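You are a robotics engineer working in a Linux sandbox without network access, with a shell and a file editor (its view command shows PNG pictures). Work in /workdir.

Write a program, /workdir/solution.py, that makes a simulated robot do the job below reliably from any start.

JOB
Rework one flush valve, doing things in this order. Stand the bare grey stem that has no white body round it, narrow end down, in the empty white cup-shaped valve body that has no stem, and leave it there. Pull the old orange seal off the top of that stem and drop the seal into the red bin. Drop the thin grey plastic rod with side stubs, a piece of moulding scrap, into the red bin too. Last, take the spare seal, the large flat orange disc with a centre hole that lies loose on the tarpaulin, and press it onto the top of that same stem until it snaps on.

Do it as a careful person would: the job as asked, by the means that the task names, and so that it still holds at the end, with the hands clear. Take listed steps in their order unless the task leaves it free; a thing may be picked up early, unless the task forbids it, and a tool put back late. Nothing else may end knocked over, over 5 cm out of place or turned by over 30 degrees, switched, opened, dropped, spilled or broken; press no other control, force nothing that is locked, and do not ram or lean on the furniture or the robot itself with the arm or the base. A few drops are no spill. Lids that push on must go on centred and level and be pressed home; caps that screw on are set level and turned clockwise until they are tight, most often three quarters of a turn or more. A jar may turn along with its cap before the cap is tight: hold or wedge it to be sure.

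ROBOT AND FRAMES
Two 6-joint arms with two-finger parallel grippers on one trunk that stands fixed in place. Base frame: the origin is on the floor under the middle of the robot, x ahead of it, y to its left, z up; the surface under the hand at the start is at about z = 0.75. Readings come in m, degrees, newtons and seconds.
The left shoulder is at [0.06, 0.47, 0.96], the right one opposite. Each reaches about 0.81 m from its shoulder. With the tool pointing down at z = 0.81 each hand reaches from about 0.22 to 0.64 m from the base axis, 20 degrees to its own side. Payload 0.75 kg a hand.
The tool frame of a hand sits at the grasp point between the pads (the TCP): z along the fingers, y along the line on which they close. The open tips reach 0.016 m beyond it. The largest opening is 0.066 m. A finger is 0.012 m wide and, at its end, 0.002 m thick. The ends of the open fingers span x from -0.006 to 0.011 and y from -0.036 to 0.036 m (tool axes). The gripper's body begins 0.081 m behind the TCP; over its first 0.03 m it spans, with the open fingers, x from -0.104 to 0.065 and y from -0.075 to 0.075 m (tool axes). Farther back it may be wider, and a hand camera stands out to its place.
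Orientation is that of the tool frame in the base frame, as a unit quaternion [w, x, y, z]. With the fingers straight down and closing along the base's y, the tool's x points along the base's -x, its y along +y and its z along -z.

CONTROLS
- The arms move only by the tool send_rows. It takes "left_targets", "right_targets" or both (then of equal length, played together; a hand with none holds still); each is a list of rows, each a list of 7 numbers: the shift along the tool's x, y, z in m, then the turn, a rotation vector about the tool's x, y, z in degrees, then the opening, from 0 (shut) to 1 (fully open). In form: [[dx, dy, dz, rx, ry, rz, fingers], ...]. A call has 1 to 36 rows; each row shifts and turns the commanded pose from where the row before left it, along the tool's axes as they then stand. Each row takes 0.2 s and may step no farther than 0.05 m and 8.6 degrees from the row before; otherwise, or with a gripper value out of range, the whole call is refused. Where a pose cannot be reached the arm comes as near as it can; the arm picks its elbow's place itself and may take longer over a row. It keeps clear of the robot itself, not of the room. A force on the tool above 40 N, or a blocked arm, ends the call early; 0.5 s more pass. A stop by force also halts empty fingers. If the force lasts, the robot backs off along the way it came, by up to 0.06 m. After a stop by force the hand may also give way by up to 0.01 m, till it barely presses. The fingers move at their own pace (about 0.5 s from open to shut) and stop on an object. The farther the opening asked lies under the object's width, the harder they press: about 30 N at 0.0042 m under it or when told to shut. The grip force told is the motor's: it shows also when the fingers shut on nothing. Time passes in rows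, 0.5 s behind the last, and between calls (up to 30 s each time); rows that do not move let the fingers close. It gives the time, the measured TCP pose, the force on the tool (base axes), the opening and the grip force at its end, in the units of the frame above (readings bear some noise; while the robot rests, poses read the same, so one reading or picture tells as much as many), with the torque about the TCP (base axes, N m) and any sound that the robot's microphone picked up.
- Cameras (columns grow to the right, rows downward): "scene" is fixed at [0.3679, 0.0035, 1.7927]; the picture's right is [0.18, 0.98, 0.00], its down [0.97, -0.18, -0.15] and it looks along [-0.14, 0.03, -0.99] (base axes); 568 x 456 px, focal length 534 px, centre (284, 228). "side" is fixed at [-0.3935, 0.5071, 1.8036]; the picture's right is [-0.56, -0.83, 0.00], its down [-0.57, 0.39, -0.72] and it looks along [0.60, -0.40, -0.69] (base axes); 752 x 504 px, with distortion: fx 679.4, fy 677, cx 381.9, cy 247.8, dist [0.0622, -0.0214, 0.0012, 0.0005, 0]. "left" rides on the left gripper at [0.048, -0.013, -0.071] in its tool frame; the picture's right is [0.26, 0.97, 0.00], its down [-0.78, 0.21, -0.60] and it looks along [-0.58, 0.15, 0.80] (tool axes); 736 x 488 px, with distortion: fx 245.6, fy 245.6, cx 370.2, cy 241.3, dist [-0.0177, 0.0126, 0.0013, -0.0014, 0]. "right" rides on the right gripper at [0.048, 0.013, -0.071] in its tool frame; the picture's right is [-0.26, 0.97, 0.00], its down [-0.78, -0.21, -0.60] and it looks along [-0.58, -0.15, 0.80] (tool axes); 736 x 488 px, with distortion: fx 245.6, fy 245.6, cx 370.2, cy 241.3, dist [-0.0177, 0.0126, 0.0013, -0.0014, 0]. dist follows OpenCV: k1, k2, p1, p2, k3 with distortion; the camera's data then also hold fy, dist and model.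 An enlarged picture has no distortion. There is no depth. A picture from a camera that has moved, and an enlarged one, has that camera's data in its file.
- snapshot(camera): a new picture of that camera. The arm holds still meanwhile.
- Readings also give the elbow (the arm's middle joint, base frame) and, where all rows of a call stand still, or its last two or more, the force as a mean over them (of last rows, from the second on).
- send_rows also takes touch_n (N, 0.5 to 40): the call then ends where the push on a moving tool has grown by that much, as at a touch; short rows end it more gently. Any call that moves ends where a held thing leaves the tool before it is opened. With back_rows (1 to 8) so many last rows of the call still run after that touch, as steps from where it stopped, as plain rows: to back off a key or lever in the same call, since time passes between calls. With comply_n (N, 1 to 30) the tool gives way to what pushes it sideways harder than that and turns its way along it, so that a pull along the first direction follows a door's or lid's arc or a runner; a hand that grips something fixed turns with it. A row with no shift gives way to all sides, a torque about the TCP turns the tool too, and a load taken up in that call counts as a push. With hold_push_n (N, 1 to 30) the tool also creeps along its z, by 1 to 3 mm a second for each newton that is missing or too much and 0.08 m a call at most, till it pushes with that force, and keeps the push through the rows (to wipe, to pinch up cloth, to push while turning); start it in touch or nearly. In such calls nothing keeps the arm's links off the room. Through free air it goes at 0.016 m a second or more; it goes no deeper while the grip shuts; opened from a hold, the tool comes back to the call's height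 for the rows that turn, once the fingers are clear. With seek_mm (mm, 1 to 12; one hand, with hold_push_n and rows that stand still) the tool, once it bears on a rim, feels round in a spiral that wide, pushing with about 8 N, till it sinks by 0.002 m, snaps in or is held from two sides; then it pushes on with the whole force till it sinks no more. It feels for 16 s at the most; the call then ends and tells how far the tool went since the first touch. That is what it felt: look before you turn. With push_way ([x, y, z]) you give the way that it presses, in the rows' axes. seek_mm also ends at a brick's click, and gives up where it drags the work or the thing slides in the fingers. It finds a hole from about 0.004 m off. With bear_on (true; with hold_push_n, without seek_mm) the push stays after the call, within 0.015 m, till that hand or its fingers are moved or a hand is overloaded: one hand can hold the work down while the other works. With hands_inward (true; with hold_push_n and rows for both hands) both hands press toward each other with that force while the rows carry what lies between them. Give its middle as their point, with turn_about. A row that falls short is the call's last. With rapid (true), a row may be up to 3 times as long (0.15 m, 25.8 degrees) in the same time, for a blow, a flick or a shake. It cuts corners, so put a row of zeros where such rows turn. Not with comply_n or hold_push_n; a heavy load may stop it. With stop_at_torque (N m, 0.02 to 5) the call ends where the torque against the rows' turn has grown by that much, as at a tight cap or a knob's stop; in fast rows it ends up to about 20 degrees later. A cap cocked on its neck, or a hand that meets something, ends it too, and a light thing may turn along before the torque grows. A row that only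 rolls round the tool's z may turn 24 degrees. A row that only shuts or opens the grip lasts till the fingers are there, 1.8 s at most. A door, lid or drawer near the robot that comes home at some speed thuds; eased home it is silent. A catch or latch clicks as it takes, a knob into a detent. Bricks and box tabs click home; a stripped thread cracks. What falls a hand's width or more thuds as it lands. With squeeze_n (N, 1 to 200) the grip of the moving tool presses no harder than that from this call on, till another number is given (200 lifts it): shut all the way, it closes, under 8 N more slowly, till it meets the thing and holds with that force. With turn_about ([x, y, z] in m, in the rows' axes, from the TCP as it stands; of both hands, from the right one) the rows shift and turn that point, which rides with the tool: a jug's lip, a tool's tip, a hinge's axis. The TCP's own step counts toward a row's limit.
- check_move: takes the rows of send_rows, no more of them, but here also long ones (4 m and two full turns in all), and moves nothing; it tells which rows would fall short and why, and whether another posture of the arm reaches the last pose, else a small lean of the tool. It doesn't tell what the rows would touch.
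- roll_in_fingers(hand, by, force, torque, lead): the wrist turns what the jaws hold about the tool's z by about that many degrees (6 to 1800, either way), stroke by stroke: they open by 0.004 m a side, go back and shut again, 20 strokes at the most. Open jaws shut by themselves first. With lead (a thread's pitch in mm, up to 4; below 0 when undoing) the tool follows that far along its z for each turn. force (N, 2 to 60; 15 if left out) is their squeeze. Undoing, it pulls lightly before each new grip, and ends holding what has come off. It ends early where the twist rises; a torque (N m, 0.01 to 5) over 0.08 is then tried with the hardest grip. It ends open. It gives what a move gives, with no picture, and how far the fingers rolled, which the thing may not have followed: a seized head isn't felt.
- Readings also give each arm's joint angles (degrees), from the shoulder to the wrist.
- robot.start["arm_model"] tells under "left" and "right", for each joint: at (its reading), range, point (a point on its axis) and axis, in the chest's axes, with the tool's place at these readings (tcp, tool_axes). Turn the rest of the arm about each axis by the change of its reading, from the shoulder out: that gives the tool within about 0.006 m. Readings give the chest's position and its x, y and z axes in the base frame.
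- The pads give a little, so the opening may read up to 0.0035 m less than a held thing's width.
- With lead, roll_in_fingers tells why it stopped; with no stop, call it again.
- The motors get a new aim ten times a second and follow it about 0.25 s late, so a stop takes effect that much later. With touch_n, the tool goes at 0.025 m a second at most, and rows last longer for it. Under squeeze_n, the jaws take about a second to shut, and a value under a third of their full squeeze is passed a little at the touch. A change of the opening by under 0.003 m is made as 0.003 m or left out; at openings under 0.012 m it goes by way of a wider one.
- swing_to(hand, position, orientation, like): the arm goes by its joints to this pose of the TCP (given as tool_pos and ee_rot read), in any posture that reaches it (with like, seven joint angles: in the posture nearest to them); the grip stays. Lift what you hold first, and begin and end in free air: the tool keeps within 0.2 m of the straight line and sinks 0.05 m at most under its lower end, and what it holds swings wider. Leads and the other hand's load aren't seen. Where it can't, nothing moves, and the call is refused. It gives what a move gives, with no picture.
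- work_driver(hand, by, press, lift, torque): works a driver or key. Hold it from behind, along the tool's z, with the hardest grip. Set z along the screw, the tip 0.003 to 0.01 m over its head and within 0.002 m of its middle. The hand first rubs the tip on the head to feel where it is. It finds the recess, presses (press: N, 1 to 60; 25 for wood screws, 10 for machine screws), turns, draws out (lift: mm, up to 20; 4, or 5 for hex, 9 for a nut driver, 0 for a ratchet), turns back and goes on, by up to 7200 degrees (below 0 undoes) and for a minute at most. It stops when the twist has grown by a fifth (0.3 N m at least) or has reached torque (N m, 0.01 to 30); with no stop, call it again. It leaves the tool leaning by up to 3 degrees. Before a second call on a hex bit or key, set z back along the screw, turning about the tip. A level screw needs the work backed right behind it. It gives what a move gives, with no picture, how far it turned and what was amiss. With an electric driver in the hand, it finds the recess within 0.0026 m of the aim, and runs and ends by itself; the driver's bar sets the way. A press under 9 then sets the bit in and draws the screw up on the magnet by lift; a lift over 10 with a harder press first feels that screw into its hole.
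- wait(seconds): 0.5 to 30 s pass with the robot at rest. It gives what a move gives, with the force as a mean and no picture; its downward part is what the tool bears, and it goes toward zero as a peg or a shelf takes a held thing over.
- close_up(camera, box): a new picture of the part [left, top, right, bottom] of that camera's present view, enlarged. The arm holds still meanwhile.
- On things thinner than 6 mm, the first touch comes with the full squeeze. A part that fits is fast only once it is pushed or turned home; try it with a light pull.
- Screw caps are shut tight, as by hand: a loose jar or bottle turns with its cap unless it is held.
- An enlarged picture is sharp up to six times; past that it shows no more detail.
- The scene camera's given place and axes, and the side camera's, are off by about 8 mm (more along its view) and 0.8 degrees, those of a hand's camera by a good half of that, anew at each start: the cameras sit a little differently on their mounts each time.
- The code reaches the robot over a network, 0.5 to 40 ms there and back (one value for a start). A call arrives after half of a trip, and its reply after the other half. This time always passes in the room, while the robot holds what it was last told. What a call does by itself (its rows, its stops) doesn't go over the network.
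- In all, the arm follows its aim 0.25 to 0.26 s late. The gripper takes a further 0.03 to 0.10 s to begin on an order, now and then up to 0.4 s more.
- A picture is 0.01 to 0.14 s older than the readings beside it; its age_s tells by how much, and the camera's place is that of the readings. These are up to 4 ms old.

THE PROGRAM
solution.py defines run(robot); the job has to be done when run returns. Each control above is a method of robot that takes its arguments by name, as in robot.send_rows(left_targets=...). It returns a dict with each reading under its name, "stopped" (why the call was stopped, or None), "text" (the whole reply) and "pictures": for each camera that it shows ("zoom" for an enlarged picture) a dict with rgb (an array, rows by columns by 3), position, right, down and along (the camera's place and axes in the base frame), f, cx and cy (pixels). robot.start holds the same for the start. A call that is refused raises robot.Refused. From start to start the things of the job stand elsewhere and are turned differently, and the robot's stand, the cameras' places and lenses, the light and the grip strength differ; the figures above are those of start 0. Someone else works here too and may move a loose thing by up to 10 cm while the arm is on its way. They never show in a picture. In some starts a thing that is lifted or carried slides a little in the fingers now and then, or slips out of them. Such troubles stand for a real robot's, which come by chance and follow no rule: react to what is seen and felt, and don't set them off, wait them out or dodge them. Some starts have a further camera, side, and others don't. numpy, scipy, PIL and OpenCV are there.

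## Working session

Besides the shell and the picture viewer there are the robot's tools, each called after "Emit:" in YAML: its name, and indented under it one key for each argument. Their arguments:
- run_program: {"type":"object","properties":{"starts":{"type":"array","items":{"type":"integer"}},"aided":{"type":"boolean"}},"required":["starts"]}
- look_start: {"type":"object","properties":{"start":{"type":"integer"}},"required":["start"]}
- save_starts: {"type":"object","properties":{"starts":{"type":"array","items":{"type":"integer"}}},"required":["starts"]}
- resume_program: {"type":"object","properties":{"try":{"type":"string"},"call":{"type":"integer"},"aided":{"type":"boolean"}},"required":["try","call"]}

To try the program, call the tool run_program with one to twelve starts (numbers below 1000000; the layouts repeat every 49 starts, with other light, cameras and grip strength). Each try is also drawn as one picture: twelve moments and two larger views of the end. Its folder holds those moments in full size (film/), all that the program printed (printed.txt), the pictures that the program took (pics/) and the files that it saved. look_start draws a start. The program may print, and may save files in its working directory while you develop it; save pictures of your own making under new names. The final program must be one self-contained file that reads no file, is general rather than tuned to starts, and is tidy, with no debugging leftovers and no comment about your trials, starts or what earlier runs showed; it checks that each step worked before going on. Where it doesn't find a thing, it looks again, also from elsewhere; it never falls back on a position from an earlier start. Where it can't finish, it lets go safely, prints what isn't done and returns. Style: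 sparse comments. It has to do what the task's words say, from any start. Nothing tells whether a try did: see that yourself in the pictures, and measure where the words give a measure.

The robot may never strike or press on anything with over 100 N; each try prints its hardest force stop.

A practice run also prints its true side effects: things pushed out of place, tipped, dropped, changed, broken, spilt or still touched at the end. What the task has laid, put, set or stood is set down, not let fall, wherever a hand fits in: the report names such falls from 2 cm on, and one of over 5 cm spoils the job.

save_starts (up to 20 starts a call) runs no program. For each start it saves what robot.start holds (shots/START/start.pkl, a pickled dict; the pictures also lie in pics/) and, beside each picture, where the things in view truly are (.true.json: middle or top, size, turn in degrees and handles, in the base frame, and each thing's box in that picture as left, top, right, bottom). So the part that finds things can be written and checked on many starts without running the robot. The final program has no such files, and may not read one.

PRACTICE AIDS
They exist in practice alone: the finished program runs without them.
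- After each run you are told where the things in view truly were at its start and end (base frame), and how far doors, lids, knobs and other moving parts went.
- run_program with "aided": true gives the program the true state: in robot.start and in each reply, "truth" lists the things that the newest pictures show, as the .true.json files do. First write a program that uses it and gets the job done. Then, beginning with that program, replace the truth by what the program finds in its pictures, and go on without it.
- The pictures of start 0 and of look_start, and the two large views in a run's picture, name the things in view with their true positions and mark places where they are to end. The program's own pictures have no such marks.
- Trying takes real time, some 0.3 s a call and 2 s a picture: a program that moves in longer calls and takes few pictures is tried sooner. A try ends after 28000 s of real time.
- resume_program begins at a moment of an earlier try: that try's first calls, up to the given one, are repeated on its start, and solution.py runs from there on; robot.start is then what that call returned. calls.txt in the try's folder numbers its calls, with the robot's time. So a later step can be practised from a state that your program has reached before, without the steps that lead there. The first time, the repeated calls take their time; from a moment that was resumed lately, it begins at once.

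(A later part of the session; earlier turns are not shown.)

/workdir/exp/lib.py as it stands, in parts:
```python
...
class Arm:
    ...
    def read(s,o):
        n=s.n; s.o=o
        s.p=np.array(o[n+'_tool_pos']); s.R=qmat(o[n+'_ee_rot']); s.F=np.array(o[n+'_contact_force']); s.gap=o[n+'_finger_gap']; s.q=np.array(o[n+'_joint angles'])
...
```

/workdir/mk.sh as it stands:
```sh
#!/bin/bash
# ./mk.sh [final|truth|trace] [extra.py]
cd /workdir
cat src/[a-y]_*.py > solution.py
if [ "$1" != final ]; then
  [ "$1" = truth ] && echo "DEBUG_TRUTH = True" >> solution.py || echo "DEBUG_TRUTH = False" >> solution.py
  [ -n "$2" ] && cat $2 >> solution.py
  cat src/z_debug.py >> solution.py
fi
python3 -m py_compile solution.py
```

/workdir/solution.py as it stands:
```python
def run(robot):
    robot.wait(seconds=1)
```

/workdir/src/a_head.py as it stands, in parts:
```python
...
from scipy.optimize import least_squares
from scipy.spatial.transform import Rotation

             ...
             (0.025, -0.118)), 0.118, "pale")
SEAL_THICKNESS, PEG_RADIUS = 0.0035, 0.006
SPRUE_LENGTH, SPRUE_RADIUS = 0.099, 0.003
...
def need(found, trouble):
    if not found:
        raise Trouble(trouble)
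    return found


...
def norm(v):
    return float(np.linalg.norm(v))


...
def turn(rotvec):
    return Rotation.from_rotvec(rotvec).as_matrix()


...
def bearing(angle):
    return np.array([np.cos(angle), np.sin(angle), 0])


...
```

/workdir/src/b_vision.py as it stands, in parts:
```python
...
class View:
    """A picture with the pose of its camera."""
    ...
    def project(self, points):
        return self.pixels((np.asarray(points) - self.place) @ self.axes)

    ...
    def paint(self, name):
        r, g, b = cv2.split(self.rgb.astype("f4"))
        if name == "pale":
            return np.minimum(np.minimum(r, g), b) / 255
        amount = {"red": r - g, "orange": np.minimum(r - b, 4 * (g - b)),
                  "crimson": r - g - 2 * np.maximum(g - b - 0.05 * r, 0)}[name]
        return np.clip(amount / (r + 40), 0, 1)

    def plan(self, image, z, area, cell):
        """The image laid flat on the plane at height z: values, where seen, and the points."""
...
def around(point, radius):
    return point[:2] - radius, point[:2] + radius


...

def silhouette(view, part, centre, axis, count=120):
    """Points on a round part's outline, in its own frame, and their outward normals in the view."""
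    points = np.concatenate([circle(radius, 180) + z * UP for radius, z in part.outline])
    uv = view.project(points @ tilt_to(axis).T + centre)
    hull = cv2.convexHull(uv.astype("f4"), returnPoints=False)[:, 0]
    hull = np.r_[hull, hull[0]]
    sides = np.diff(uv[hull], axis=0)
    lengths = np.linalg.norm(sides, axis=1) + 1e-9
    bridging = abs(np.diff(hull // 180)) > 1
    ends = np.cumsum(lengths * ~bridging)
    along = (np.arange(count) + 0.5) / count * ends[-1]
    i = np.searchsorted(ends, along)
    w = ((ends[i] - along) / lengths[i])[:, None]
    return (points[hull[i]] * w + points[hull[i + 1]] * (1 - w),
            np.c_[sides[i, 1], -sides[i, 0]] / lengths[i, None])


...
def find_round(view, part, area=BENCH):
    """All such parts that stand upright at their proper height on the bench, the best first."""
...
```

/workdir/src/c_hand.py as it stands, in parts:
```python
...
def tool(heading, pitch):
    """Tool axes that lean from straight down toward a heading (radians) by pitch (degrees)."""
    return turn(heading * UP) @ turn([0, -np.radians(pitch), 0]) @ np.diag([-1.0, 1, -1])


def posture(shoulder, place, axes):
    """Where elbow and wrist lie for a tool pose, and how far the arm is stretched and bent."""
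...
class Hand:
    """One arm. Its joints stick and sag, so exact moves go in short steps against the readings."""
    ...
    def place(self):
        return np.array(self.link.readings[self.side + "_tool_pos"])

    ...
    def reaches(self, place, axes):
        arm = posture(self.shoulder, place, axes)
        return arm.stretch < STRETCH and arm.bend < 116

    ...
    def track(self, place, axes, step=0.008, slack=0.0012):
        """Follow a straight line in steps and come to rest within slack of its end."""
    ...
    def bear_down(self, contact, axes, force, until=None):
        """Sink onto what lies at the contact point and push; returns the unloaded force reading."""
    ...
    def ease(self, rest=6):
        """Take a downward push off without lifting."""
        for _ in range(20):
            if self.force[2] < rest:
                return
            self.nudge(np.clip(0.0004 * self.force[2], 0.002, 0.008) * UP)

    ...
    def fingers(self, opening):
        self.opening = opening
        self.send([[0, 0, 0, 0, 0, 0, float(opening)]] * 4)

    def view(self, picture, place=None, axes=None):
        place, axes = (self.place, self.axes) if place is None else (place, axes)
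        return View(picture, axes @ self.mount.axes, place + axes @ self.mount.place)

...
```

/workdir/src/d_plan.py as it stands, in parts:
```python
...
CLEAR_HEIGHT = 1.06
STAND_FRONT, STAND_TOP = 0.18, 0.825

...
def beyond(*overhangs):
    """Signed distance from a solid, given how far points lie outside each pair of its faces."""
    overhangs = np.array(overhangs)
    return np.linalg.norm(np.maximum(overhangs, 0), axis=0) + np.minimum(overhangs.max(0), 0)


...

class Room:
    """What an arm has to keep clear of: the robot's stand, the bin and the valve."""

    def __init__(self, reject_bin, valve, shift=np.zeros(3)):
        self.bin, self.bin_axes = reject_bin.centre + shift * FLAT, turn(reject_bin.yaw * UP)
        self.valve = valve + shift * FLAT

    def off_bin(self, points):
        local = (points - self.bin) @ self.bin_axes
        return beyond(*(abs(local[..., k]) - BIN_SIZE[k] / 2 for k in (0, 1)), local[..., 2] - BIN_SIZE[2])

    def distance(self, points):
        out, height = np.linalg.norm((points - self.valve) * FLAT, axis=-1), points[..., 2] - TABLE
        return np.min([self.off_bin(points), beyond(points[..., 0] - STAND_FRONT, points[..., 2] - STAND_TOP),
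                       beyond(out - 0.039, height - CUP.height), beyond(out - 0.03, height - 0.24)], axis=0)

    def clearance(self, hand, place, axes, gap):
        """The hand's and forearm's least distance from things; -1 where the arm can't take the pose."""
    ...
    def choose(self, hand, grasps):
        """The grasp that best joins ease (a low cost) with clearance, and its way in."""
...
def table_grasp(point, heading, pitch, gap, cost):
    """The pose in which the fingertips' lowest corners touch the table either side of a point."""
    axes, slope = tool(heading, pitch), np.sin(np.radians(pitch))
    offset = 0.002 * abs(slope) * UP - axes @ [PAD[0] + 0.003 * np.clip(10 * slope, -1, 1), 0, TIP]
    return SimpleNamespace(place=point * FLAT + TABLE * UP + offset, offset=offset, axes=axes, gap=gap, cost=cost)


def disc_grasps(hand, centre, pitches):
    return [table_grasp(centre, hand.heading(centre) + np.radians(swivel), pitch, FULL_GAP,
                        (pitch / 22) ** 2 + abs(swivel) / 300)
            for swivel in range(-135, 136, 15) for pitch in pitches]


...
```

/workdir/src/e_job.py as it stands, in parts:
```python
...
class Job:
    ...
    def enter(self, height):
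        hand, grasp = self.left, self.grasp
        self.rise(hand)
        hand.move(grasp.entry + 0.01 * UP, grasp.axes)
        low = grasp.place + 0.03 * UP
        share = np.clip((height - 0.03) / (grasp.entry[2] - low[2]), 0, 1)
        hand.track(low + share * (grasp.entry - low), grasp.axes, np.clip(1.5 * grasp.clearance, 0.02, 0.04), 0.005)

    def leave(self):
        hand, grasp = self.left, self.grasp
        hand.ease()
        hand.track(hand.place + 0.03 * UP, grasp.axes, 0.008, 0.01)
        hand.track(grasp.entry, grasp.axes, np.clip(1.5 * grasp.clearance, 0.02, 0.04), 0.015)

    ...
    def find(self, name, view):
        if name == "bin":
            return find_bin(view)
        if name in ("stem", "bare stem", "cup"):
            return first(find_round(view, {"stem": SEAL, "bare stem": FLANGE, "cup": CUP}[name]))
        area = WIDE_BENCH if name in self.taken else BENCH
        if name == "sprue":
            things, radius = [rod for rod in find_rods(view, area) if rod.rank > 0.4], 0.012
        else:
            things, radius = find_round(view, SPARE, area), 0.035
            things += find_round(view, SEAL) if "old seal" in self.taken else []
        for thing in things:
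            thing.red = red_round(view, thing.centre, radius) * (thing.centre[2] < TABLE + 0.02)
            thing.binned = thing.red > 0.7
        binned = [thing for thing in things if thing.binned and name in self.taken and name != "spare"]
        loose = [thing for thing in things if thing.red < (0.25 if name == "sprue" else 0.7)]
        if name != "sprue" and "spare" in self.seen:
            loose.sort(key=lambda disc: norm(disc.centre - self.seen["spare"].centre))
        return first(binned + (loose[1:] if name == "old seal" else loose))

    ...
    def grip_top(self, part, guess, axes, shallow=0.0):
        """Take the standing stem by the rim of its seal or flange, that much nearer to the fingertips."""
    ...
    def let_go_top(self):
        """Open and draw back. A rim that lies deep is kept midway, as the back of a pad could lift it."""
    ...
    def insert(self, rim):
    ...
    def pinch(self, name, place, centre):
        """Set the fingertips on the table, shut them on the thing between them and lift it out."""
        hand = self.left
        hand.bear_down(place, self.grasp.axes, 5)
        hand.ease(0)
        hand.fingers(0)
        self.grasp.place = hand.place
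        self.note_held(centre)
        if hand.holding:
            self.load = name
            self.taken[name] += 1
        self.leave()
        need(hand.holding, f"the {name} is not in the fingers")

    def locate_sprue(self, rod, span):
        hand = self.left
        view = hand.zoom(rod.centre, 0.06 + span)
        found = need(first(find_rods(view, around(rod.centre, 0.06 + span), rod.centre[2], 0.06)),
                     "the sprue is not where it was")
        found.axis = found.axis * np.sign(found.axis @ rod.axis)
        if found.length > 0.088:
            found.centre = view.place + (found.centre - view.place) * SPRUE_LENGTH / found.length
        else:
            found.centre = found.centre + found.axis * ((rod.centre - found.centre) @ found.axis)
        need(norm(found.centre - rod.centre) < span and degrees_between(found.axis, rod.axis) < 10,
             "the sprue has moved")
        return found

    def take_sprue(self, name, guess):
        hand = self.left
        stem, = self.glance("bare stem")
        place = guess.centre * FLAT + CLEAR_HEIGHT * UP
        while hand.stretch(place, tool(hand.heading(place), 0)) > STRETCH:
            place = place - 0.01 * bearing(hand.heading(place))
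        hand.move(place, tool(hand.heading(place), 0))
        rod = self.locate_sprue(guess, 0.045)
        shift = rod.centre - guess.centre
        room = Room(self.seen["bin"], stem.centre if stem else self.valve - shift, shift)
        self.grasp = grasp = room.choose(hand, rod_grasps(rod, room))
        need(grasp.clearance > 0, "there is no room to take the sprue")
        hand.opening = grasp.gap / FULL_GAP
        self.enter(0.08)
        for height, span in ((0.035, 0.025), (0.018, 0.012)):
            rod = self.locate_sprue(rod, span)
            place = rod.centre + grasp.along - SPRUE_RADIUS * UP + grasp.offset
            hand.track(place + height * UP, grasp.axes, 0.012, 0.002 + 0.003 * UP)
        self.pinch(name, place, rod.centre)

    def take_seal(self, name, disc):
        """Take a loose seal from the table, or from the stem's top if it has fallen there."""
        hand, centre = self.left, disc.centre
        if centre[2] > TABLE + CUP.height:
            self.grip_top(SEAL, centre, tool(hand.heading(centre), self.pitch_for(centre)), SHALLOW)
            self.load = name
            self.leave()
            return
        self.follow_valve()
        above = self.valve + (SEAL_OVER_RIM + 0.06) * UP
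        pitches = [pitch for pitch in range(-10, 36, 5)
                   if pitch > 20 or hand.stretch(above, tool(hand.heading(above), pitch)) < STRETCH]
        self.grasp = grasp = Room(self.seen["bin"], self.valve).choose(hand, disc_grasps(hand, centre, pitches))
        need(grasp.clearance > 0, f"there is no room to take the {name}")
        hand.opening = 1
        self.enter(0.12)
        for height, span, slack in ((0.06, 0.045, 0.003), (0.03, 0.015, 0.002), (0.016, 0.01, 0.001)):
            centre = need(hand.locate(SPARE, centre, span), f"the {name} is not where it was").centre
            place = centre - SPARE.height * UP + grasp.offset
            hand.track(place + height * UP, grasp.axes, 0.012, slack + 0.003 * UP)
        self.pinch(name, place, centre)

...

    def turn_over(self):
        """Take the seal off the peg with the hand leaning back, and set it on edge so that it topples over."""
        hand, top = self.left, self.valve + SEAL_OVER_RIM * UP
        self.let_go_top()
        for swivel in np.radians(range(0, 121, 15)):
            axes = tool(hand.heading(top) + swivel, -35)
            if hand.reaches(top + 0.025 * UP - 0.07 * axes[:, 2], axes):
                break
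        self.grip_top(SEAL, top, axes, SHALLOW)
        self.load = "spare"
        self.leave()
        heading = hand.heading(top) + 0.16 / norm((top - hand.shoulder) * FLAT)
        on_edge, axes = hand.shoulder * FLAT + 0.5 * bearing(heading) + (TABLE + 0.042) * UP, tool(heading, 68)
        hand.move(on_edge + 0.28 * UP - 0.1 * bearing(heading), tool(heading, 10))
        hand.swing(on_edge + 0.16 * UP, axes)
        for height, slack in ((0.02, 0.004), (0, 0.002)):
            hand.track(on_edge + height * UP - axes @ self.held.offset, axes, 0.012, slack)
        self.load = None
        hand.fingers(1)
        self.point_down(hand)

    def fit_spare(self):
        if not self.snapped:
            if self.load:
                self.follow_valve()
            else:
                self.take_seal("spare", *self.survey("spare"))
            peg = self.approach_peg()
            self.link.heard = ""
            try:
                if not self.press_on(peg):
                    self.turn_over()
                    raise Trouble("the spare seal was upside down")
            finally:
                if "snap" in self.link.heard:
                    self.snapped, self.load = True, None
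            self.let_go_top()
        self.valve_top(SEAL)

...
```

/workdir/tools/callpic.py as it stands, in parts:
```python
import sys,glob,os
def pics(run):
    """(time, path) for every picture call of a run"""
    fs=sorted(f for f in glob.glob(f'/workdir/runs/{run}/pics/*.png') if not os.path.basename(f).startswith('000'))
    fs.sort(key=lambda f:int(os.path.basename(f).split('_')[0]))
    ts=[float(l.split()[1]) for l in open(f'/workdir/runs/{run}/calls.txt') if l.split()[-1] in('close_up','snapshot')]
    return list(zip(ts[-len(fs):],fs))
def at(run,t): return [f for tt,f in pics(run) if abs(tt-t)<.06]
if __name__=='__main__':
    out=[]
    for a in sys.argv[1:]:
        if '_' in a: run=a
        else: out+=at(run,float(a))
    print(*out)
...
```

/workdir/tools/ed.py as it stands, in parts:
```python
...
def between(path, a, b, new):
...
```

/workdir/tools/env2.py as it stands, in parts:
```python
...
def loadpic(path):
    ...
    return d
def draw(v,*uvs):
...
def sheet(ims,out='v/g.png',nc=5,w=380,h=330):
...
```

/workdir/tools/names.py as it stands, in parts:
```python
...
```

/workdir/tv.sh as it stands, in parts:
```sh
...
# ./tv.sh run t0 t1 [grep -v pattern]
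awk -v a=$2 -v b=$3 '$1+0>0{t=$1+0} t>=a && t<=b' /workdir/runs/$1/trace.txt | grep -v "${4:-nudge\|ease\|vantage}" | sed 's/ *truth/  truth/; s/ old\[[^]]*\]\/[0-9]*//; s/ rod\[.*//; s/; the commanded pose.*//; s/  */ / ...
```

```bash
cd /workdir && python3 - <<'EOF'
from tools.ed import *
between(J,"    def turn_over(self):","    def fit_spare(self):",'''    def turn_over(self):
        """Take the seal off the peg with the hand leaning back, stand it on edge and lay it over."""
        hand, top = self.left, self.valve + SEAL_OVER_RIM * UP
        self.let_go_top()
        for swivel in np.radians(range(0, 121, 15)):
            axes = tool(hand.heading(top) + swivel, -35)
            if hand.reaches(top + 0.025 * UP - 0.07 * axes[:, 2], axes):
                break
        self.grip_top(SEAL, top, axes, SHALLOW)
        self.load = "spare"
        self.leave()
        spots = [top + 0.15 * bearing(way) for way in np.radians((30, 45, 60))]
        self.grasp = Room(self.seen["bin"], top).choose(
            hand, [grasp for spot in spots for grasp in disc_grasps(hand, spot, [55])])
        need(self.grasp.clearance > 0, "there is no room to turn the spare seal over")
        edge, heading = self.grasp.place - self.grasp.offset, self.grasp.heading

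        def pose(angle):
            axes, a = tool(heading, min(55, 112 - angle / 2)), np.radians(angle)
            return edge + SEAL_RADIUS * (np.cos(a) * bearing(heading) + np.sin(a) * UP) - axes @ self.held.offset, axes

        self.enter(0.06)
        hand.bear_down(*pose(90), 5)
        edge = edge + hand.place - pose(90)[0] - 0.001 * UP
        for angle in range(105, 166, 15):
            hand.track(*pose(angle), 0.004, 0.003)
        self.let_go_flat()

''')
sub(J,'''            else:
                hand.ease(0)
                self.load = None
                hand.fingers(self.grasp.gap / FULL_GAP)
                self.leave()
''','''            else:
                self.let_go_flat()
''')
sub(J,"    def locate_sprue(self",'''    def let_go_flat(self):
        self.left.ease(0)
        self.load = None
        self.left.fingers(self.grasp.gap / FULL_GAP)
        self.leave()

    def locate_sprue(self''')
sub(A,"SEAL_THICKNESS, PEG_RADIUS = 0.0035, 0.006","SEAL_RADIUS, SEAL_THICKNESS, PEG_RADIUS = 0.029, 0.0035, 0.006")
sub(P,"axes=axes, gap=gap, cost=cost)","axes=axes, heading=heading,\n                           gap=gap, cost=cost)")
# clutter
sub(A,"from scipy.spatial.transform","from scipy.spatial import cKDTree\nfrom scipy.spatial.transform")
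sub(V,"def silhouette(",'''def clutter_round(view, centre):
    """Points on the white things that lie round a place."""
    flat, seen, points = view.plan(view.paint("pale"), TABLE + 0.04, around(centre, 0.25), 0.01)
    white = (flat > np.percentile(flat, 30) + 0.3) & seen
    return points[cv2.morphologyEx(white.astype("u1"), cv2.MORPH_OPEN, np.ones((2, 2))) > 0]


def silhouette(''')
sub(J,'''            thing.binned = thing.red > 0.7
''','''            thing.binned = thing.red > 0.7
            thing.clutter = clutter_round(view, thing.centre) if name in self.taken else ()
''')
between(P,"class Room:","    def off_bin",'''class Room:
    """What an arm has to keep clear of: the robot's stand, the bin, the valve and any clutter."""

    def __init__(self, reject_bin, valve, clutter=(), shift=np.zeros(3)):
        self.bin, self.bin_axes = reject_bin.centre + shift * FLAT, turn(reject_bin.yaw * UP)
        self.valve = valve + shift * FLAT
        clutter = [(point + shift)[:2] for point in clutter if norm((point - valve) * FLAT) > 0.13]
        self.clutter = cKDTree(clutter) if clutter else None

''')
sub(P,'''        return np.min([self.off_bin(points), beyond(points[..., 0] - STAND_FRONT, points[..., 2] - STAND_TOP),
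                       beyond(out - 0.039, height - CUP.height), beyond(out - 0.03, height - 0.24)], axis=0)''','''        gaps = [self.off_bin(points), beyond(points[..., 0] - STAND_FRONT, points[..., 2] - STAND_TOP),
                beyond(out - 0.039, height - CUP.height), beyond(out - 0.03, height - 0.24)]
        if self.clutter:
            gaps.append(beyond(self.clutter.query(points[..., :2])[0] - 0.005, height - CLUTTER_HEIGHT))
        return np.min(gaps, axis=0)''')
sub(P,"STAND_FRONT, STAND_TOP = 0.18, 0.825","STAND_FRONT, STAND_TOP, CLUTTER_HEIGHT = 0.18, 0.825, 0.11")
sub(J,"self.valve - shift, shift)","self.valve - shift, guess.clutter, shift)")
sub(J,'''        self.grasp = grasp = Room(self.seen["bin"], self.valve).choose(hand, disc_grasps(hand, centre, pitches))''','''        room = Room(self.seen["bin"], self.valve, disc.clutter)
        self.grasp = grasp = room.choose(hand, disc_grasps(hand, centre, pitches))''')
EOF
cat > /tmp/t3.py <<'EOF'
exec(open('/workdir/tools/env2.py').read())
sys.path.insert(0,'/workdir/tools')
from callpic import pics
L=Hand.__new__(Hand); L.shoulder=np.array([.06,.47,.96])
for S in ((0.43,0.13),(0.43,0.08),(0.48,0.13),(0.48,0.08),(0.48,0.03),(0.53,0.08)):
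    top=np.array([S[0]-.08,S[1]+.14,.985]); b=SimpleNamespace(centre=np.array([S[0]-.11,S[1]-.25,.75]),yaw=0)
    for swivel in np.radians(range(0, 121, 15)):
        axes = tool(L.heading(top) + swivel, -35)
        if L.reaches(top + 0.025 * UP - 0.07 * axes[:, 2], axes): break
    spots = [top + 0.15 * bearing(way) for way in np.radians((30, 45, 60))]
    g=Room(b,top).choose(L,[g for s in spots for g in disc_grasps(L,s,[55])])
    print(S,round(np.degrees(swivel)),(g.place-g.offset-top)[:2],round(np.degrees(g.heading)),round(g.clearance,3),(g.entry-g.place)[:2], [round(posture(L.shoulder,g.place,tool(g.heading,p)).bend) for p in (55,30)])
ims=[]; c=np.array([.4166,.517,.752])
for t,f in pics('036_start983'):
    if 540<t<551.6:
        v=View(loadpic(f)); d=[x for x in find_round(v,SPARE,WIDE_BENCH) if x.centre[1]>.3]; print(t,f[-14:],[x.centre for x in d])
        if d:
            cl=clutter_round(v,c); ims.append(draw(v,v.project(cl)))
            room=Room(SimpleNamespace(centre=np.array([.32,-.17,.75]),yaw=0),np.array([.347,.222,.868]),cl)
            g=room.choose(L,disc_grasps(L,c,range(-10,36,5))); print(len(cl),g.clearance,np.degrees(g.heading),g.axes[:,2])
sheet(ims,nc=1,w=736,h=490)
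EOF
python3 /tmp/t3.py
```

```text
(0.43, 0.13) 60 [0.1299 0.075 ] -92 0.079 [0. 0.] [66, 49]
(0.43, 0.08) 75 [0.1299 0.075 ] -98 0.081 [0. 0.] [67, 50]
(0.48, 0.13) 75 [0.1299 0.075 ] -90 0.079 [0. 0.] [68, 54]
(0.48, 0.08) 75 [0.1299 0.075 ] -95 0.081 [0. 0.] [69, 55]
(0.48, 0.03) 90 [0.1299 0.075 ] -101 0.083 [0. 0.] [70, 58]
(0.53, 0.08) 90 [0.1299 0.075 ] -94 0.08 [0. 0.] [72, 62]
541.6 s/699_side.png []
543.9 s/701_left.png []
546.2 s/703_left.png []
549.2 s/706_left.png []
551.5 s/708_left.png [array([0.4147, 0.5013, 0.752 ])]
456 -0.0027849630259006676 -7.491673926387013 [ 0.  0. -1.]
```

View /workdir/v/g.png

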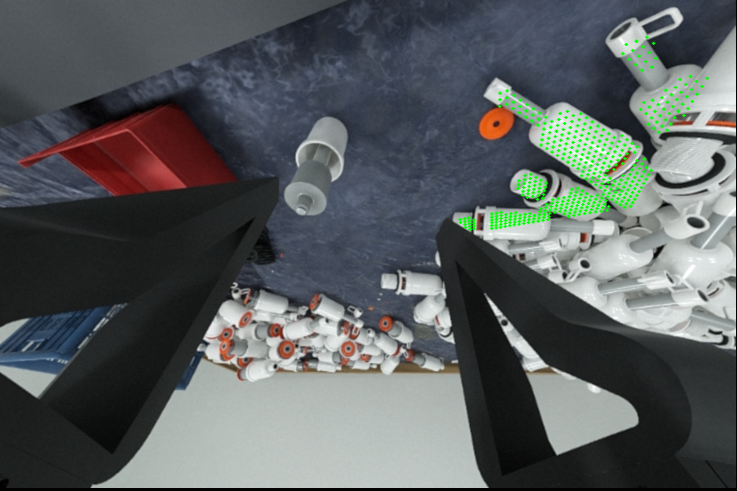

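```bash
cd /workdir && python3 - <<'EOF'
from tools.ed import *
between(V,"def clutter_round(","def silhouette(",'''def clutter_round(view, centre):
    """Points that fill the white things lying round a place, taken to be about as high as they are wide."""
    flat, seen, points = view.plan(view.paint("pale"), TABLE + 0.04, around(centre, 0.25), 0.008)
    white = (flat > np.percentile(flat, 30) + 0.25) & seen
    white = cv2.morphologyEx(white.astype("u1"), cv2.MORPH_OPEN, np.ones((2, 2)))
    height = 0.025 + 0.02 * cv2.distanceTransform(white, cv2.DIST_L2, 3)
    return np.concatenate([points[(white > 0) & (height > z)] + (z - 0.04) * UP for z in np.arange(0.01, 0.11, 0.01)])


''')
sub(P,"[(point + shift)[:2] for point","[point + shift * FLAT for point")
sub(P,"gaps.append(beyond(self.clutter.query(points[..., :2])[0] - 0.005, height - CLUTTER_HEIGHT))","gaps.append(self.clutter.query(points)[0])")
sub(P,"STAND_FRONT, STAND_TOP, CLUTTER_HEIGHT = 0.18, 0.825, 0.11","STAND_FRONT, STAND_TOP = 0.18, 0.825")
sub(J,'''        spots = [top + 0.15 * bearing(way) for way in np.radians((30, 45, 60))]
        self.grasp = Room(self.seen["bin"], top).choose(
            hand, [grasp for spot in spots for grasp in disc_grasps(hand, spot, [55])])
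''','''        self.grasp = Room(self.seen["bin"], top).choose(hand, disc_grasps(hand, top + 0.15 * bearing(0.5), [55]))
''')
EOF
time python3 /tmp/t3.py | tail -1; ./mk.sh truth runs/030_start983/state_call386.txt && python3 tools/names.py
```

```text
5406 0.00968599914648438 127.50832607361298 [-0.1576  0.2053 -0.9659]
undefined set()
unused {'__getattr__'}
attrs? set()
real	0m2.604s
user	0m2.679s
sys	0m0.119s
```

Emit:
resume_program:
  try: "030_start983"
  call: 386
  aided: true

```text
start 983: the program ran to its end; ended at 571 s after 291 calls; force stops 1, the hardest at 40 N; side effects: spare seal was dropped, not set down; picture: runs/038_start983/film.png
truly, at the start (base frame, m): pull-out valve stem middle [0.43, 0.08, 0.869], turned -90.0 degrees; take-apart flush valve middle [0.35, 0.22, 0.809], turned -90.0 degrees; orange seal middle [0.43, 0.08, 0.985], turned -90.0 degrees; reject bin middle [0.32, -0.17, 0.812], turned 0.0 degrees; plastic sprue middle [0.252, 0.022, 0.753], turned -112.0 degrees; rubber washer middle [0.527, -0.113, 0.79], turned 25.0 degrees; rubber washer middle [0.507, -0.136, 0.778], turned 122.0 degrees; rubber washer middle [0.538, -0.104, 0.789], turned 144.0 degrees; rubber washer middle [0.514, -0.142, 0.778], turned 87.0 degrees; rubber washer middle [0.521, -0.152, 0.779], turned 82.0 degrees; rubber washer middle [0.527, -0.16, 0.779], turned -179.0 degrees; rubber washer middle [0.536, -0.173, 0.778], turned -121.0 degrees; rubber washer middle [0.589, -0.134, 0.806], turned -51.0 degrees; rubber washer middle [0.562, -0.139, 0.774], turned -118.0 degrees; rubber washer middle [0.548, -0.183, 0.776], turned -64.0 degrees; rubber washer middle [0.562, -0.101, 0.753], turned -99.0 degrees
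truly, at the end (base frame, m): pull-out valve stem middle [0.346, 0.223, 0.869], turned -84.0 degrees; take-apart flush valve middle [0.346, 0.223, 0.809], turned -96.0 degrees; orange seal middle [0.304, -0.141, 0.756], turned -108.0 degrees; reject bin middle [0.32, -0.17, 0.812], turned 0.0 degrees; plastic sprue middle [0.274, -0.08, 0.757], turned 146.0 degrees; finished flush valve middle [0.428, 0.627, 0.809], turned -170.0 degrees; valve stem middle [0.423, 0.621, 0.807], slid to 0.0015 (shut 0.0, open -0.032); rubber washer middle [0.43, 0.744, 0.87], turned -111.0 degrees; valve base middle [0.433, 0.743, 0.872], turned -111.0 degrees; valve base middle [0.482, 0.698, 0.837], turned -170.0 degrees; rubber washer middle [0.48, 0.695, 0.836], turned -170.0 degrees; spare seal middle [0.473, 0.3, 0.752], turned 71.0 degrees; valve base middle [0.547, -0.347, 0.784], turned 131.0 degrees
truly, parts that move: valve stem slides from 0 (shut) to -32 (open) mm: 1.5 at the start, -7.3 to 1.5 on the way, 1.5 at the end
Trouble: the left arm was stopped: stopped in row 10 (left hand): the held thing left the tool; the commanded pose is now the measured one.
Trouble: the left arm was stopped: stopped in row 1 (left hand): the force on the tool passed its limit at 40 N (the readings are from after the stop); the commanded pose is now the measured one.
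Trouble: the seal is not seen in the fingers.
Trouble: the seal is not seen in the fingers.
Trouble: the seal is not seen in the fingers.
Trouble: the seal is not seen in the fingers.
Trouble: the seal is not seen in the fingers.
Trouble: the seal is not seen in the fingers.
Not done: pressing the spare seal on.
Not done: pressing the spare seal on.
```

```bash
cd /workdir && awk '/sunk/{f=1} f' runs/038_start983/trace.txt | grep -v "nudge\|ease\|vantage\|peg\|locate [FS][LP]\|sunk" | sed 's/ *truth.*spare/  truth spare/; s/ rod\[.*//; s/; the commanded pose.*//; s/  */ /g' | cut -c1-140 | grep -v "track.*F \[.*\] *$x" | awk '/Trouble/{n++} n<3' | awk '!/track/ || $1>470' | tail -42 | head -36
```

```text
 436.4 L locate SEAL [0.3453 0.2214 0.9856] d [ 0. -0. 0.1] n [-0.1 -0.1] fit 0.93
 438.0 L fingers 1 0.066 [0.3426 0.2232 0.9966] F [-7. 7.6 -2.3]
 441.6 L let go
 445.9 L locate SEAL [0.3487 0.2222 0.9864] d [ 3.8 -1. -0.2] n [0.1 0.6] fit 1.00
 448.8 L locate SEAL [0.3471 0.2218 0.9871] d [-1.6 -0.4 0.7] n [-1.2 -0.1] fit 1.00
 453.0 L locate SEAL [0.3476 0.2217 0.9871] d [ 0.4 -0.2 0.1] n [0.2 0.1] fit 1.00
 457.5 L fingers 0 0.0558 [0.3531 0.2253 0.9928] F [13.7 -5.1 0. ]
 truth spare[0.348, 0.223, 1.035]/180
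 461.6 L grasp clear 0.081 cost 6.50 gap 0.066 z [-0.1105 -0.8117 -0.5736] y [ 0.9909 -0.1348 0. ] entry [ 0. 0. 274.3]
 481.9 L bear at [-0. 0.1 1.5] free 7.4 F [-17.7 2.4 12.8] off [ 0.7 -1.1 -5.5]
 510.1 TEXT call 603 stops so far: 1, the hardest at 40 N
 510.1 TEXT call 603 stopped in row 1 (left hand): the force on the tool passed its limit at 40 N (the readings are from after the stop)
Trouble: the left arm was stopped: stopped in row 1 (left hand): the force on the tool passed its limit at 40 N (the readings are from after
 truth spare[0.476, 0.302, 1.029]/6
 truth spare[0.477, 0.302, 1.044]/6
 523.3 L recovered at call 618 load spare
 truth spare[0.478, 0.302, 1.044]/6
 527.4 L glance bare stem[0.34 0.2216 0.962 ]
 527.4 L locate SEAL NONE [0.3052 0.4327 1.1285]
Trouble: the seal is not seen in the fingers.
 truth spare[0.302, 0.433, 1.131]/47
 527.4 L recovered at call 623 load spare
 truth spare[0.302, 0.433, 1.131]/47
 527.4 L glance bare stem[0.3403 0.2215 0.962 ]
 527.4 L locate SEAL NONE [0.3052 0.4327 1.1285]
```

```bash
cd /workdir && wc -l src/*.py && cat mk.sh && cat src/a_head.py
```

```text
   74 src/a_head.py
  363 src/b_vision.py
  246 src/c_hand.py
  144 src/d_plan.py
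  677 src/e_job.py
  113 src/z_debug.py
 1617 total
#!/bin/bash
# ./mk.sh [final|truth|trace] [extra.py]
cd /workdir
cat src/[a-y]_*.py > solution.py
if [ "$1" != final ]; then
  [ "$1" = truth ] && echo "DEBUG_TRUTH = True" >> solution.py || echo "DEBUG_TRUTH = False" >> solution.py
  [ -n "$2" ] && cat $2 >> solution.py
  cat src/z_debug.py >> solution.py
fi
python3 -m py_compile solution.py
"""Rework one flush valve: stem into its body, old seal and sprue into the bin, spare seal on."""
from collections import Counter, namedtuple
from itertools import product
from types import SimpleNamespace

import cv2
import numpy as np
from scipy.ndimage import map_coordinates
from scipy.optimize import least_squares
from scipy.spatial import cKDTree
from scipy.spatial.transform import Rotation

UP = np.array([0, 0, 1.0])
FLAT = np.array([1, 1, 0.0])
TABLE = 0.75
BENCH = ((0.16, -0.42), (0.76, 0.50))
WIDE_BENCH = ((0.16, -0.42), (0.80, 0.80))

# Round parts: outline as (radius, height) about a centre, that centre's height, and colour.
Round = namedtuple("Round", "outline height paint")
DISC = ((0.0283, 0.00175), (0.029, 0.0009), (0.029, -0.0009), (0.0283, -0.00175))
SEAL = Round(DISC, 0.235, "orange")
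SEAL_FROM_BELOW = Round(DISC, 0.235, "red")
SPARE = Round(DISC, 0.002, "orange")
FLANGE = Round(((0.029, 0), (0.0295, -0.001), (0.0295, -0.003)), 0.212, "pale")
CUP = Round(((0.0385, 0), (0.039, -0.001), (0.039, -0.012), (0.0328, -0.013), (0.0328, -0.105),
             (0.025, -0.118)), 0.118, "pale")
SEAL_RADIUS, SEAL_THICKNESS, PEG_RADIUS = 0.029, 0.0035, 0.006
SPRUE_LENGTH, SPRUE_RADIUS = 0.099, 0.003
BIN_SIZE = np.array([0.20, 0.26, 0.125])


class Trouble(Exception):
    """A step did not go as it should."""


def need(found, trouble):
    if not found:
        raise Trouble(trouble)
    return found


def first(things):
    return next(iter(things), None)


def norm(v):
    return float(np.linalg.norm(v))


def unit(v):
    return np.asarray(v, float) / np.linalg.norm(v)


def turn(rotvec):
    return Rotation.from_rotvec(rotvec).as_matrix()


def rotvec(matrix):
    return Rotation.from_matrix(matrix).as_rotvec()


def bearing(angle):
    return np.array([np.cos(angle), np.sin(angle), 0])


def tilt_to(axis):
    side = np.cross(UP, axis)
    return turn(side / max(norm(side), 1e-12) * np.arctan2(norm(side), axis[2]))


def degrees_between(a, b):
    return np.degrees(np.arccos(np.clip(unit(a) @ unit(b), -1, 1)))
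```

```bash
cd /workdir && cat src/c_hand.py
```

```text
# ---------------------------------------------------------------- moving

UPPER_ARM, FOREARM, WRIST, CRANK = 0.3058, 0.30, 0.20, 11.23
STRETCH = 0.57
PAD = np.array([0.003, 0, 0])
TIP, FULL_GAP = 0.016, 0.066


def tool(heading, pitch):
    """Tool axes that lean from straight down toward a heading (radians) by pitch (degrees)."""
    return turn(heading * UP) @ turn([0, -np.radians(pitch), 0]) @ np.diag([-1.0, 1, -1])


def posture(shoulder, place, axes):
    """Where elbow and wrist lie for a tool pose, and how far the arm is stretched and bent."""
    wrist = place - WRIST * axes[:, 2]
    span = wrist - shoulder
    out, stretch = unit(span * FLAT), norm(span)
    cosine = (stretch ** 2 + UPPER_ARM ** 2 - FOREARM ** 2) / (2 * stretch * UPPER_ARM)
    upper = np.arctan2(span @ out, span[2]) - np.arccos(min(cosine, 1))
    elbow = shoulder + UPPER_ARM * (np.sin(upper) * out + np.cos(upper) * UP)
    hinge = np.cross(wrist - elbow, axes[:, 2])
    return SimpleNamespace(
        wrist=wrist, elbow=elbow, stretch=stretch, heading=np.arctan2(out[1], out[0]),
        upper=np.degrees(upper), lower=degrees_between(wrist - elbow, UP),
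        bend=degrees_between(wrist - elbow, axes[:, 2]),
        twist=degrees_between(hinge, np.cross(UP, out)), roll=degrees_between(hinge, axes[:, 1]))


class Link:
    """Calls the robot, and keeps its newest readings and the sounds that it has heard."""

    def __init__(self, robot):
        self.robot, self.readings, self.heard = robot, robot.start, ""

    def call(self, control, **arguments):
        try:
            reply = getattr(self.robot, control)(**arguments)
        except self.robot.Refused as refusal:
            raise Trouble(f"{control} was refused: {refusal}") from None
        if "left_tool_pos" in reply:
            self.readings = reply
        self.heard += "".join(line for line in reply["text"].splitlines() if line.startswith("heard"))
        return reply

    def snapshot(self, camera):
        return self.call("snapshot", camera=camera)["pictures"][camera]

    def close_up(self, camera, box):
        return self.call("close_up", camera=camera, box=[int(edge) for edge in box])["pictures"]["zoom"]


class Hand:
    """One arm. Its joints stick and sag, so exact moves go in short steps against the readings."""

    def __init__(self, link, side):
        self.link, self.side = link, side
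        start = link.robot.start
        self.shoulder = np.add(start["chest position"], start["arm_model"][side]["point"][1])
        self.picture = start["pictures"][side]
        self.aim, self.aim_axes = self.place, self.read_axes
        self.opening = min(1.0, self.gap / FULL_GAP)
        self.lean = np.eye(3)
        camera = View(self.picture)
        self.mount = SimpleNamespace(axes=self.axes.T @ camera.axes, fit=0,
                                     place=self.axes.T @ (camera.place - self.place))

    @property
    def place(self):
        return np.array(self.link.readings[self.side + "_tool_pos"])

    @property
    def force(self):
        return np.array(self.link.readings[self.side + "_contact_force"])

    @property
    def gap(self):
        return self.link.readings[self.side + "_finger_gap"]

    @property
    def read_axes(self):
        w, x, y, z = self.link.readings[self.side + "_ee_rot"]
        return Rotation.from_quat([x, y, z, w]).as_matrix()

    @property
    def axes(self):
        """The true tool axes: the read ones, put right by what the camera saw of level things."""
        return self.lean @ self.read_axes

    @property
    def holding(self):
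        return self.opening == 0 and self.gap > 0.001

    @property
    def past_straight(self):
        return self.link.readings[self.side + "_joint angles"][5] < 5

    def heading(self, point):
        return np.arctan2(point[1] - self.shoulder[1], point[0] - self.shoulder[0])

    def stretch(self, place, axes):
        return posture(self.shoulder, place, axes).stretch

    def reaches(self, place, axes):
        arm = posture(self.shoulder, place, axes)
        return arm.stretch < STRETCH and arm.bend < 116

    def start_afresh(self, trouble=None):
        """After a stop, or a pose out of reach, the robot's rows go on from where the arm has got to."""
        self.aim, self.aim_axes = self.place, self.read_axes
        need(not trouble, f"the {self.side} arm {trouble}")

    def check(self, reply):
        if reply["stopped"]:
            self.start_afresh("was stopped: " + reply["stopped"])

    def send(self, rows):
        for k in range(0, len(rows), 36):
            self.check(self.link.call("send_rows", **{self.side + "_targets": rows[k:k + 36]}))

    def command(self, aim, aim_axes, step=0.03):
        shift, spin = aim - self.aim, rotvec(self.aim_axes.T @ aim_axes)
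        count = int(max(norm(shift) / step, np.degrees(norm(spin)) / 6)) + 1
        rows = []
        for _ in range(count):
            rows.append([*map(float, self.aim_axes.T @ shift / count),
                         *map(float, np.degrees(spin) / count), float(self.opening)])
            self.aim_axes = self.aim_axes @ turn(spin / count)
        self.aim = np.array(aim, float)
        self.send(rows)

    def move(self, place, axes=None, step=0.03):
        step = min(step, 0.015) if self.holding else step
        self.command(place, self.aim_axes if axes is None else self.lean.T @ axes, step)
        short = max(norm(self.aim - self.place), 0.25 * norm(rotvec(self.aim_axes.T @ self.read_axes)))
        if short > 0.022:
            self.start_afresh(short > 0.04 and "falls short")

    def nudge(self, shift, axes=None):
        spin = np.zeros(3) if axes is None else rotvec(axes @ self.axes.T)
        self.command(self.aim + shift, turn(0.6 * spin) @ self.aim_axes, 0.012)
        if norm(self.aim - self.place) > 0.075:
            self.start_afresh("does not follow")

    def track(self, place, axes, step=0.008, slack=0.0012):
        """Follow a straight line in steps and come to rest within slack of its end."""
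        start = self.place
        count = int(norm(place - start) / step) + 1
        for i in range(1, count + 16):
            error = start + (place - start) * min(1, i / count) - self.place
            if i > count:
                near = abs(error) < slack
                if near.all() and norm(rotvec(axes @ self.axes.T)) < 0.012:
                    return
                error = error * np.where(near, 0.4, 1)
            self.nudge(error, axes)

    def bear_down(self, contact, axes, force, until=None):
        """Sink onto what lies at the contact point and push; returns the unloaded force reading."""
        free = self.force[2]
        for _ in range(60):
            height = self.place[2] - contact[2]
            if height > 0.006:
                free = max(free, self.force[2]) if self.force[2] < 16 else free
            free = max(free, 4)
            if self.force[2] > free + force or norm(self.force) > 37 or (until and until in self.link.heard):
                return free
            if height < -0.025:
                break
            steer = 0.7 if self.force[2] < free + 3 else 0
            self.nudge(steer * (contact - self.place) * FLAT - np.clip(height / 3, 0.002, 0.008) * UP,
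                       axes if steer else None)
        raise Trouble("nothing was felt under the hand")

    def push(self, force, until):
        """Press straight down till a sound is heard or the force reads this much."""
        for _ in range(30):
            if until in self.link.heard or self.force[2] > force or norm(self.force) > 37:
                return
            self.nudge(-0.002 * UP)

    def ease(self, rest=6):
        """Take a downward push off without lifting."""
        for _ in range(20):
            if self.force[2] < rest:
                return
            self.nudge(np.clip(0.0004 * self.force[2], 0.002, 0.008) * UP)

    def swing(self, place, axes):
        """Go by the joints, which may carry the wrist through its straight position."""
        arm = posture(self.shoulder, place, axes)
        like = [np.degrees(arm.heading) * (-1 if self.side == "left" else 1), arm.upper - CRANK, 0,
                arm.lower - arm.upper + CRANK, 0, degrees_between(axes[:, 2], UP) - arm.lower, 0]
        x, y, z, w = map(float, Rotation.from_matrix(axes).as_quat())
        reply = self.link.call("swing_to", hand=self.side, position=[*map(float, place)],
                               orientation=[w, x, y, z], like=[*map(float, like)])
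        self.aim, self.aim_axes = np.array(place), axes
        self.check(reply)

    def fingers(self, opening):
        self.opening = opening
        self.send([[0, 0, 0, 0, 0, 0, float(opening)]] * 4)

    def view(self, picture, place=None, axes=None):
        place, axes = (self.place, self.axes) if place is None else (place, axes)
        return View(picture, axes @ self.mount.axes, place + axes @ self.mount.place)

    def look(self):
        return self.view(self.link.snapshot(self.side))

    def zoom(self, point, radius):
        whole = self.view(self.picture)
        ray = unit(point - whole.place)
        across = unit(np.cross(ray, whole.axes[:, 1]))
        a = np.linspace(0, 2 * np.pi, 13)[:, None]
        uv = whole.project(point + radius * (np.cos(a) * across + np.sin(a) * np.cross(ray, across)))
        low = np.clip(uv.min(0), 0, whole.size - 40)
        high = np.clip(uv.max(0), low + 40, whole.size)
        return self.view(self.link.close_up(self.side, (*low, *high)))

    def locate(self, part, guess, span, least=0.6, axis=UP, tilt="level"):
        """A round part near the guess. Its tilt is "known", "free", or "level" and so shows the hand's lean."""
        depth = part.outline[-1][1]
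        view = self.zoom(guess + 0.35 * depth * UP, span + part.outline[1][0] - 0.2 * depth + 0.003)
        found = locate_round(view, part, guess, span, axis, {"known": 5, "level": 3, "free": 0}[tilt])
        if found is None or found.fit < least or degrees_between(found.axis, axis) > (30 if tilt == "free" else 9):
            return None
        found.view = view
        if tilt == "level":
            correction = tilt_to(found.axis).T
            self.lean = correction @ self.lean
            found.centre = self.place + correction @ (found.centre - self.place)
        return found

    def calibrate(self):
        left, top = self.picture["cx"] - (140 if self.side == "left" else 160), self.picture["cy"] - 141
        views, gaps = [], []
        for opening in (0.3, 1):
            self.fingers(opening)
            view = View(self.link.close_up(self.side, (left, top, left + 300, top + 200)))
            view.axes, view.place = self.read_axes.T @ view.axes, self.read_axes.T @ (view.place - self.place)
            views.append(view)
            gaps.append(self.gap)
        self.mount = max(self.mount, fit_mount(views, gaps), key=lambda mount: mount.fit)
```

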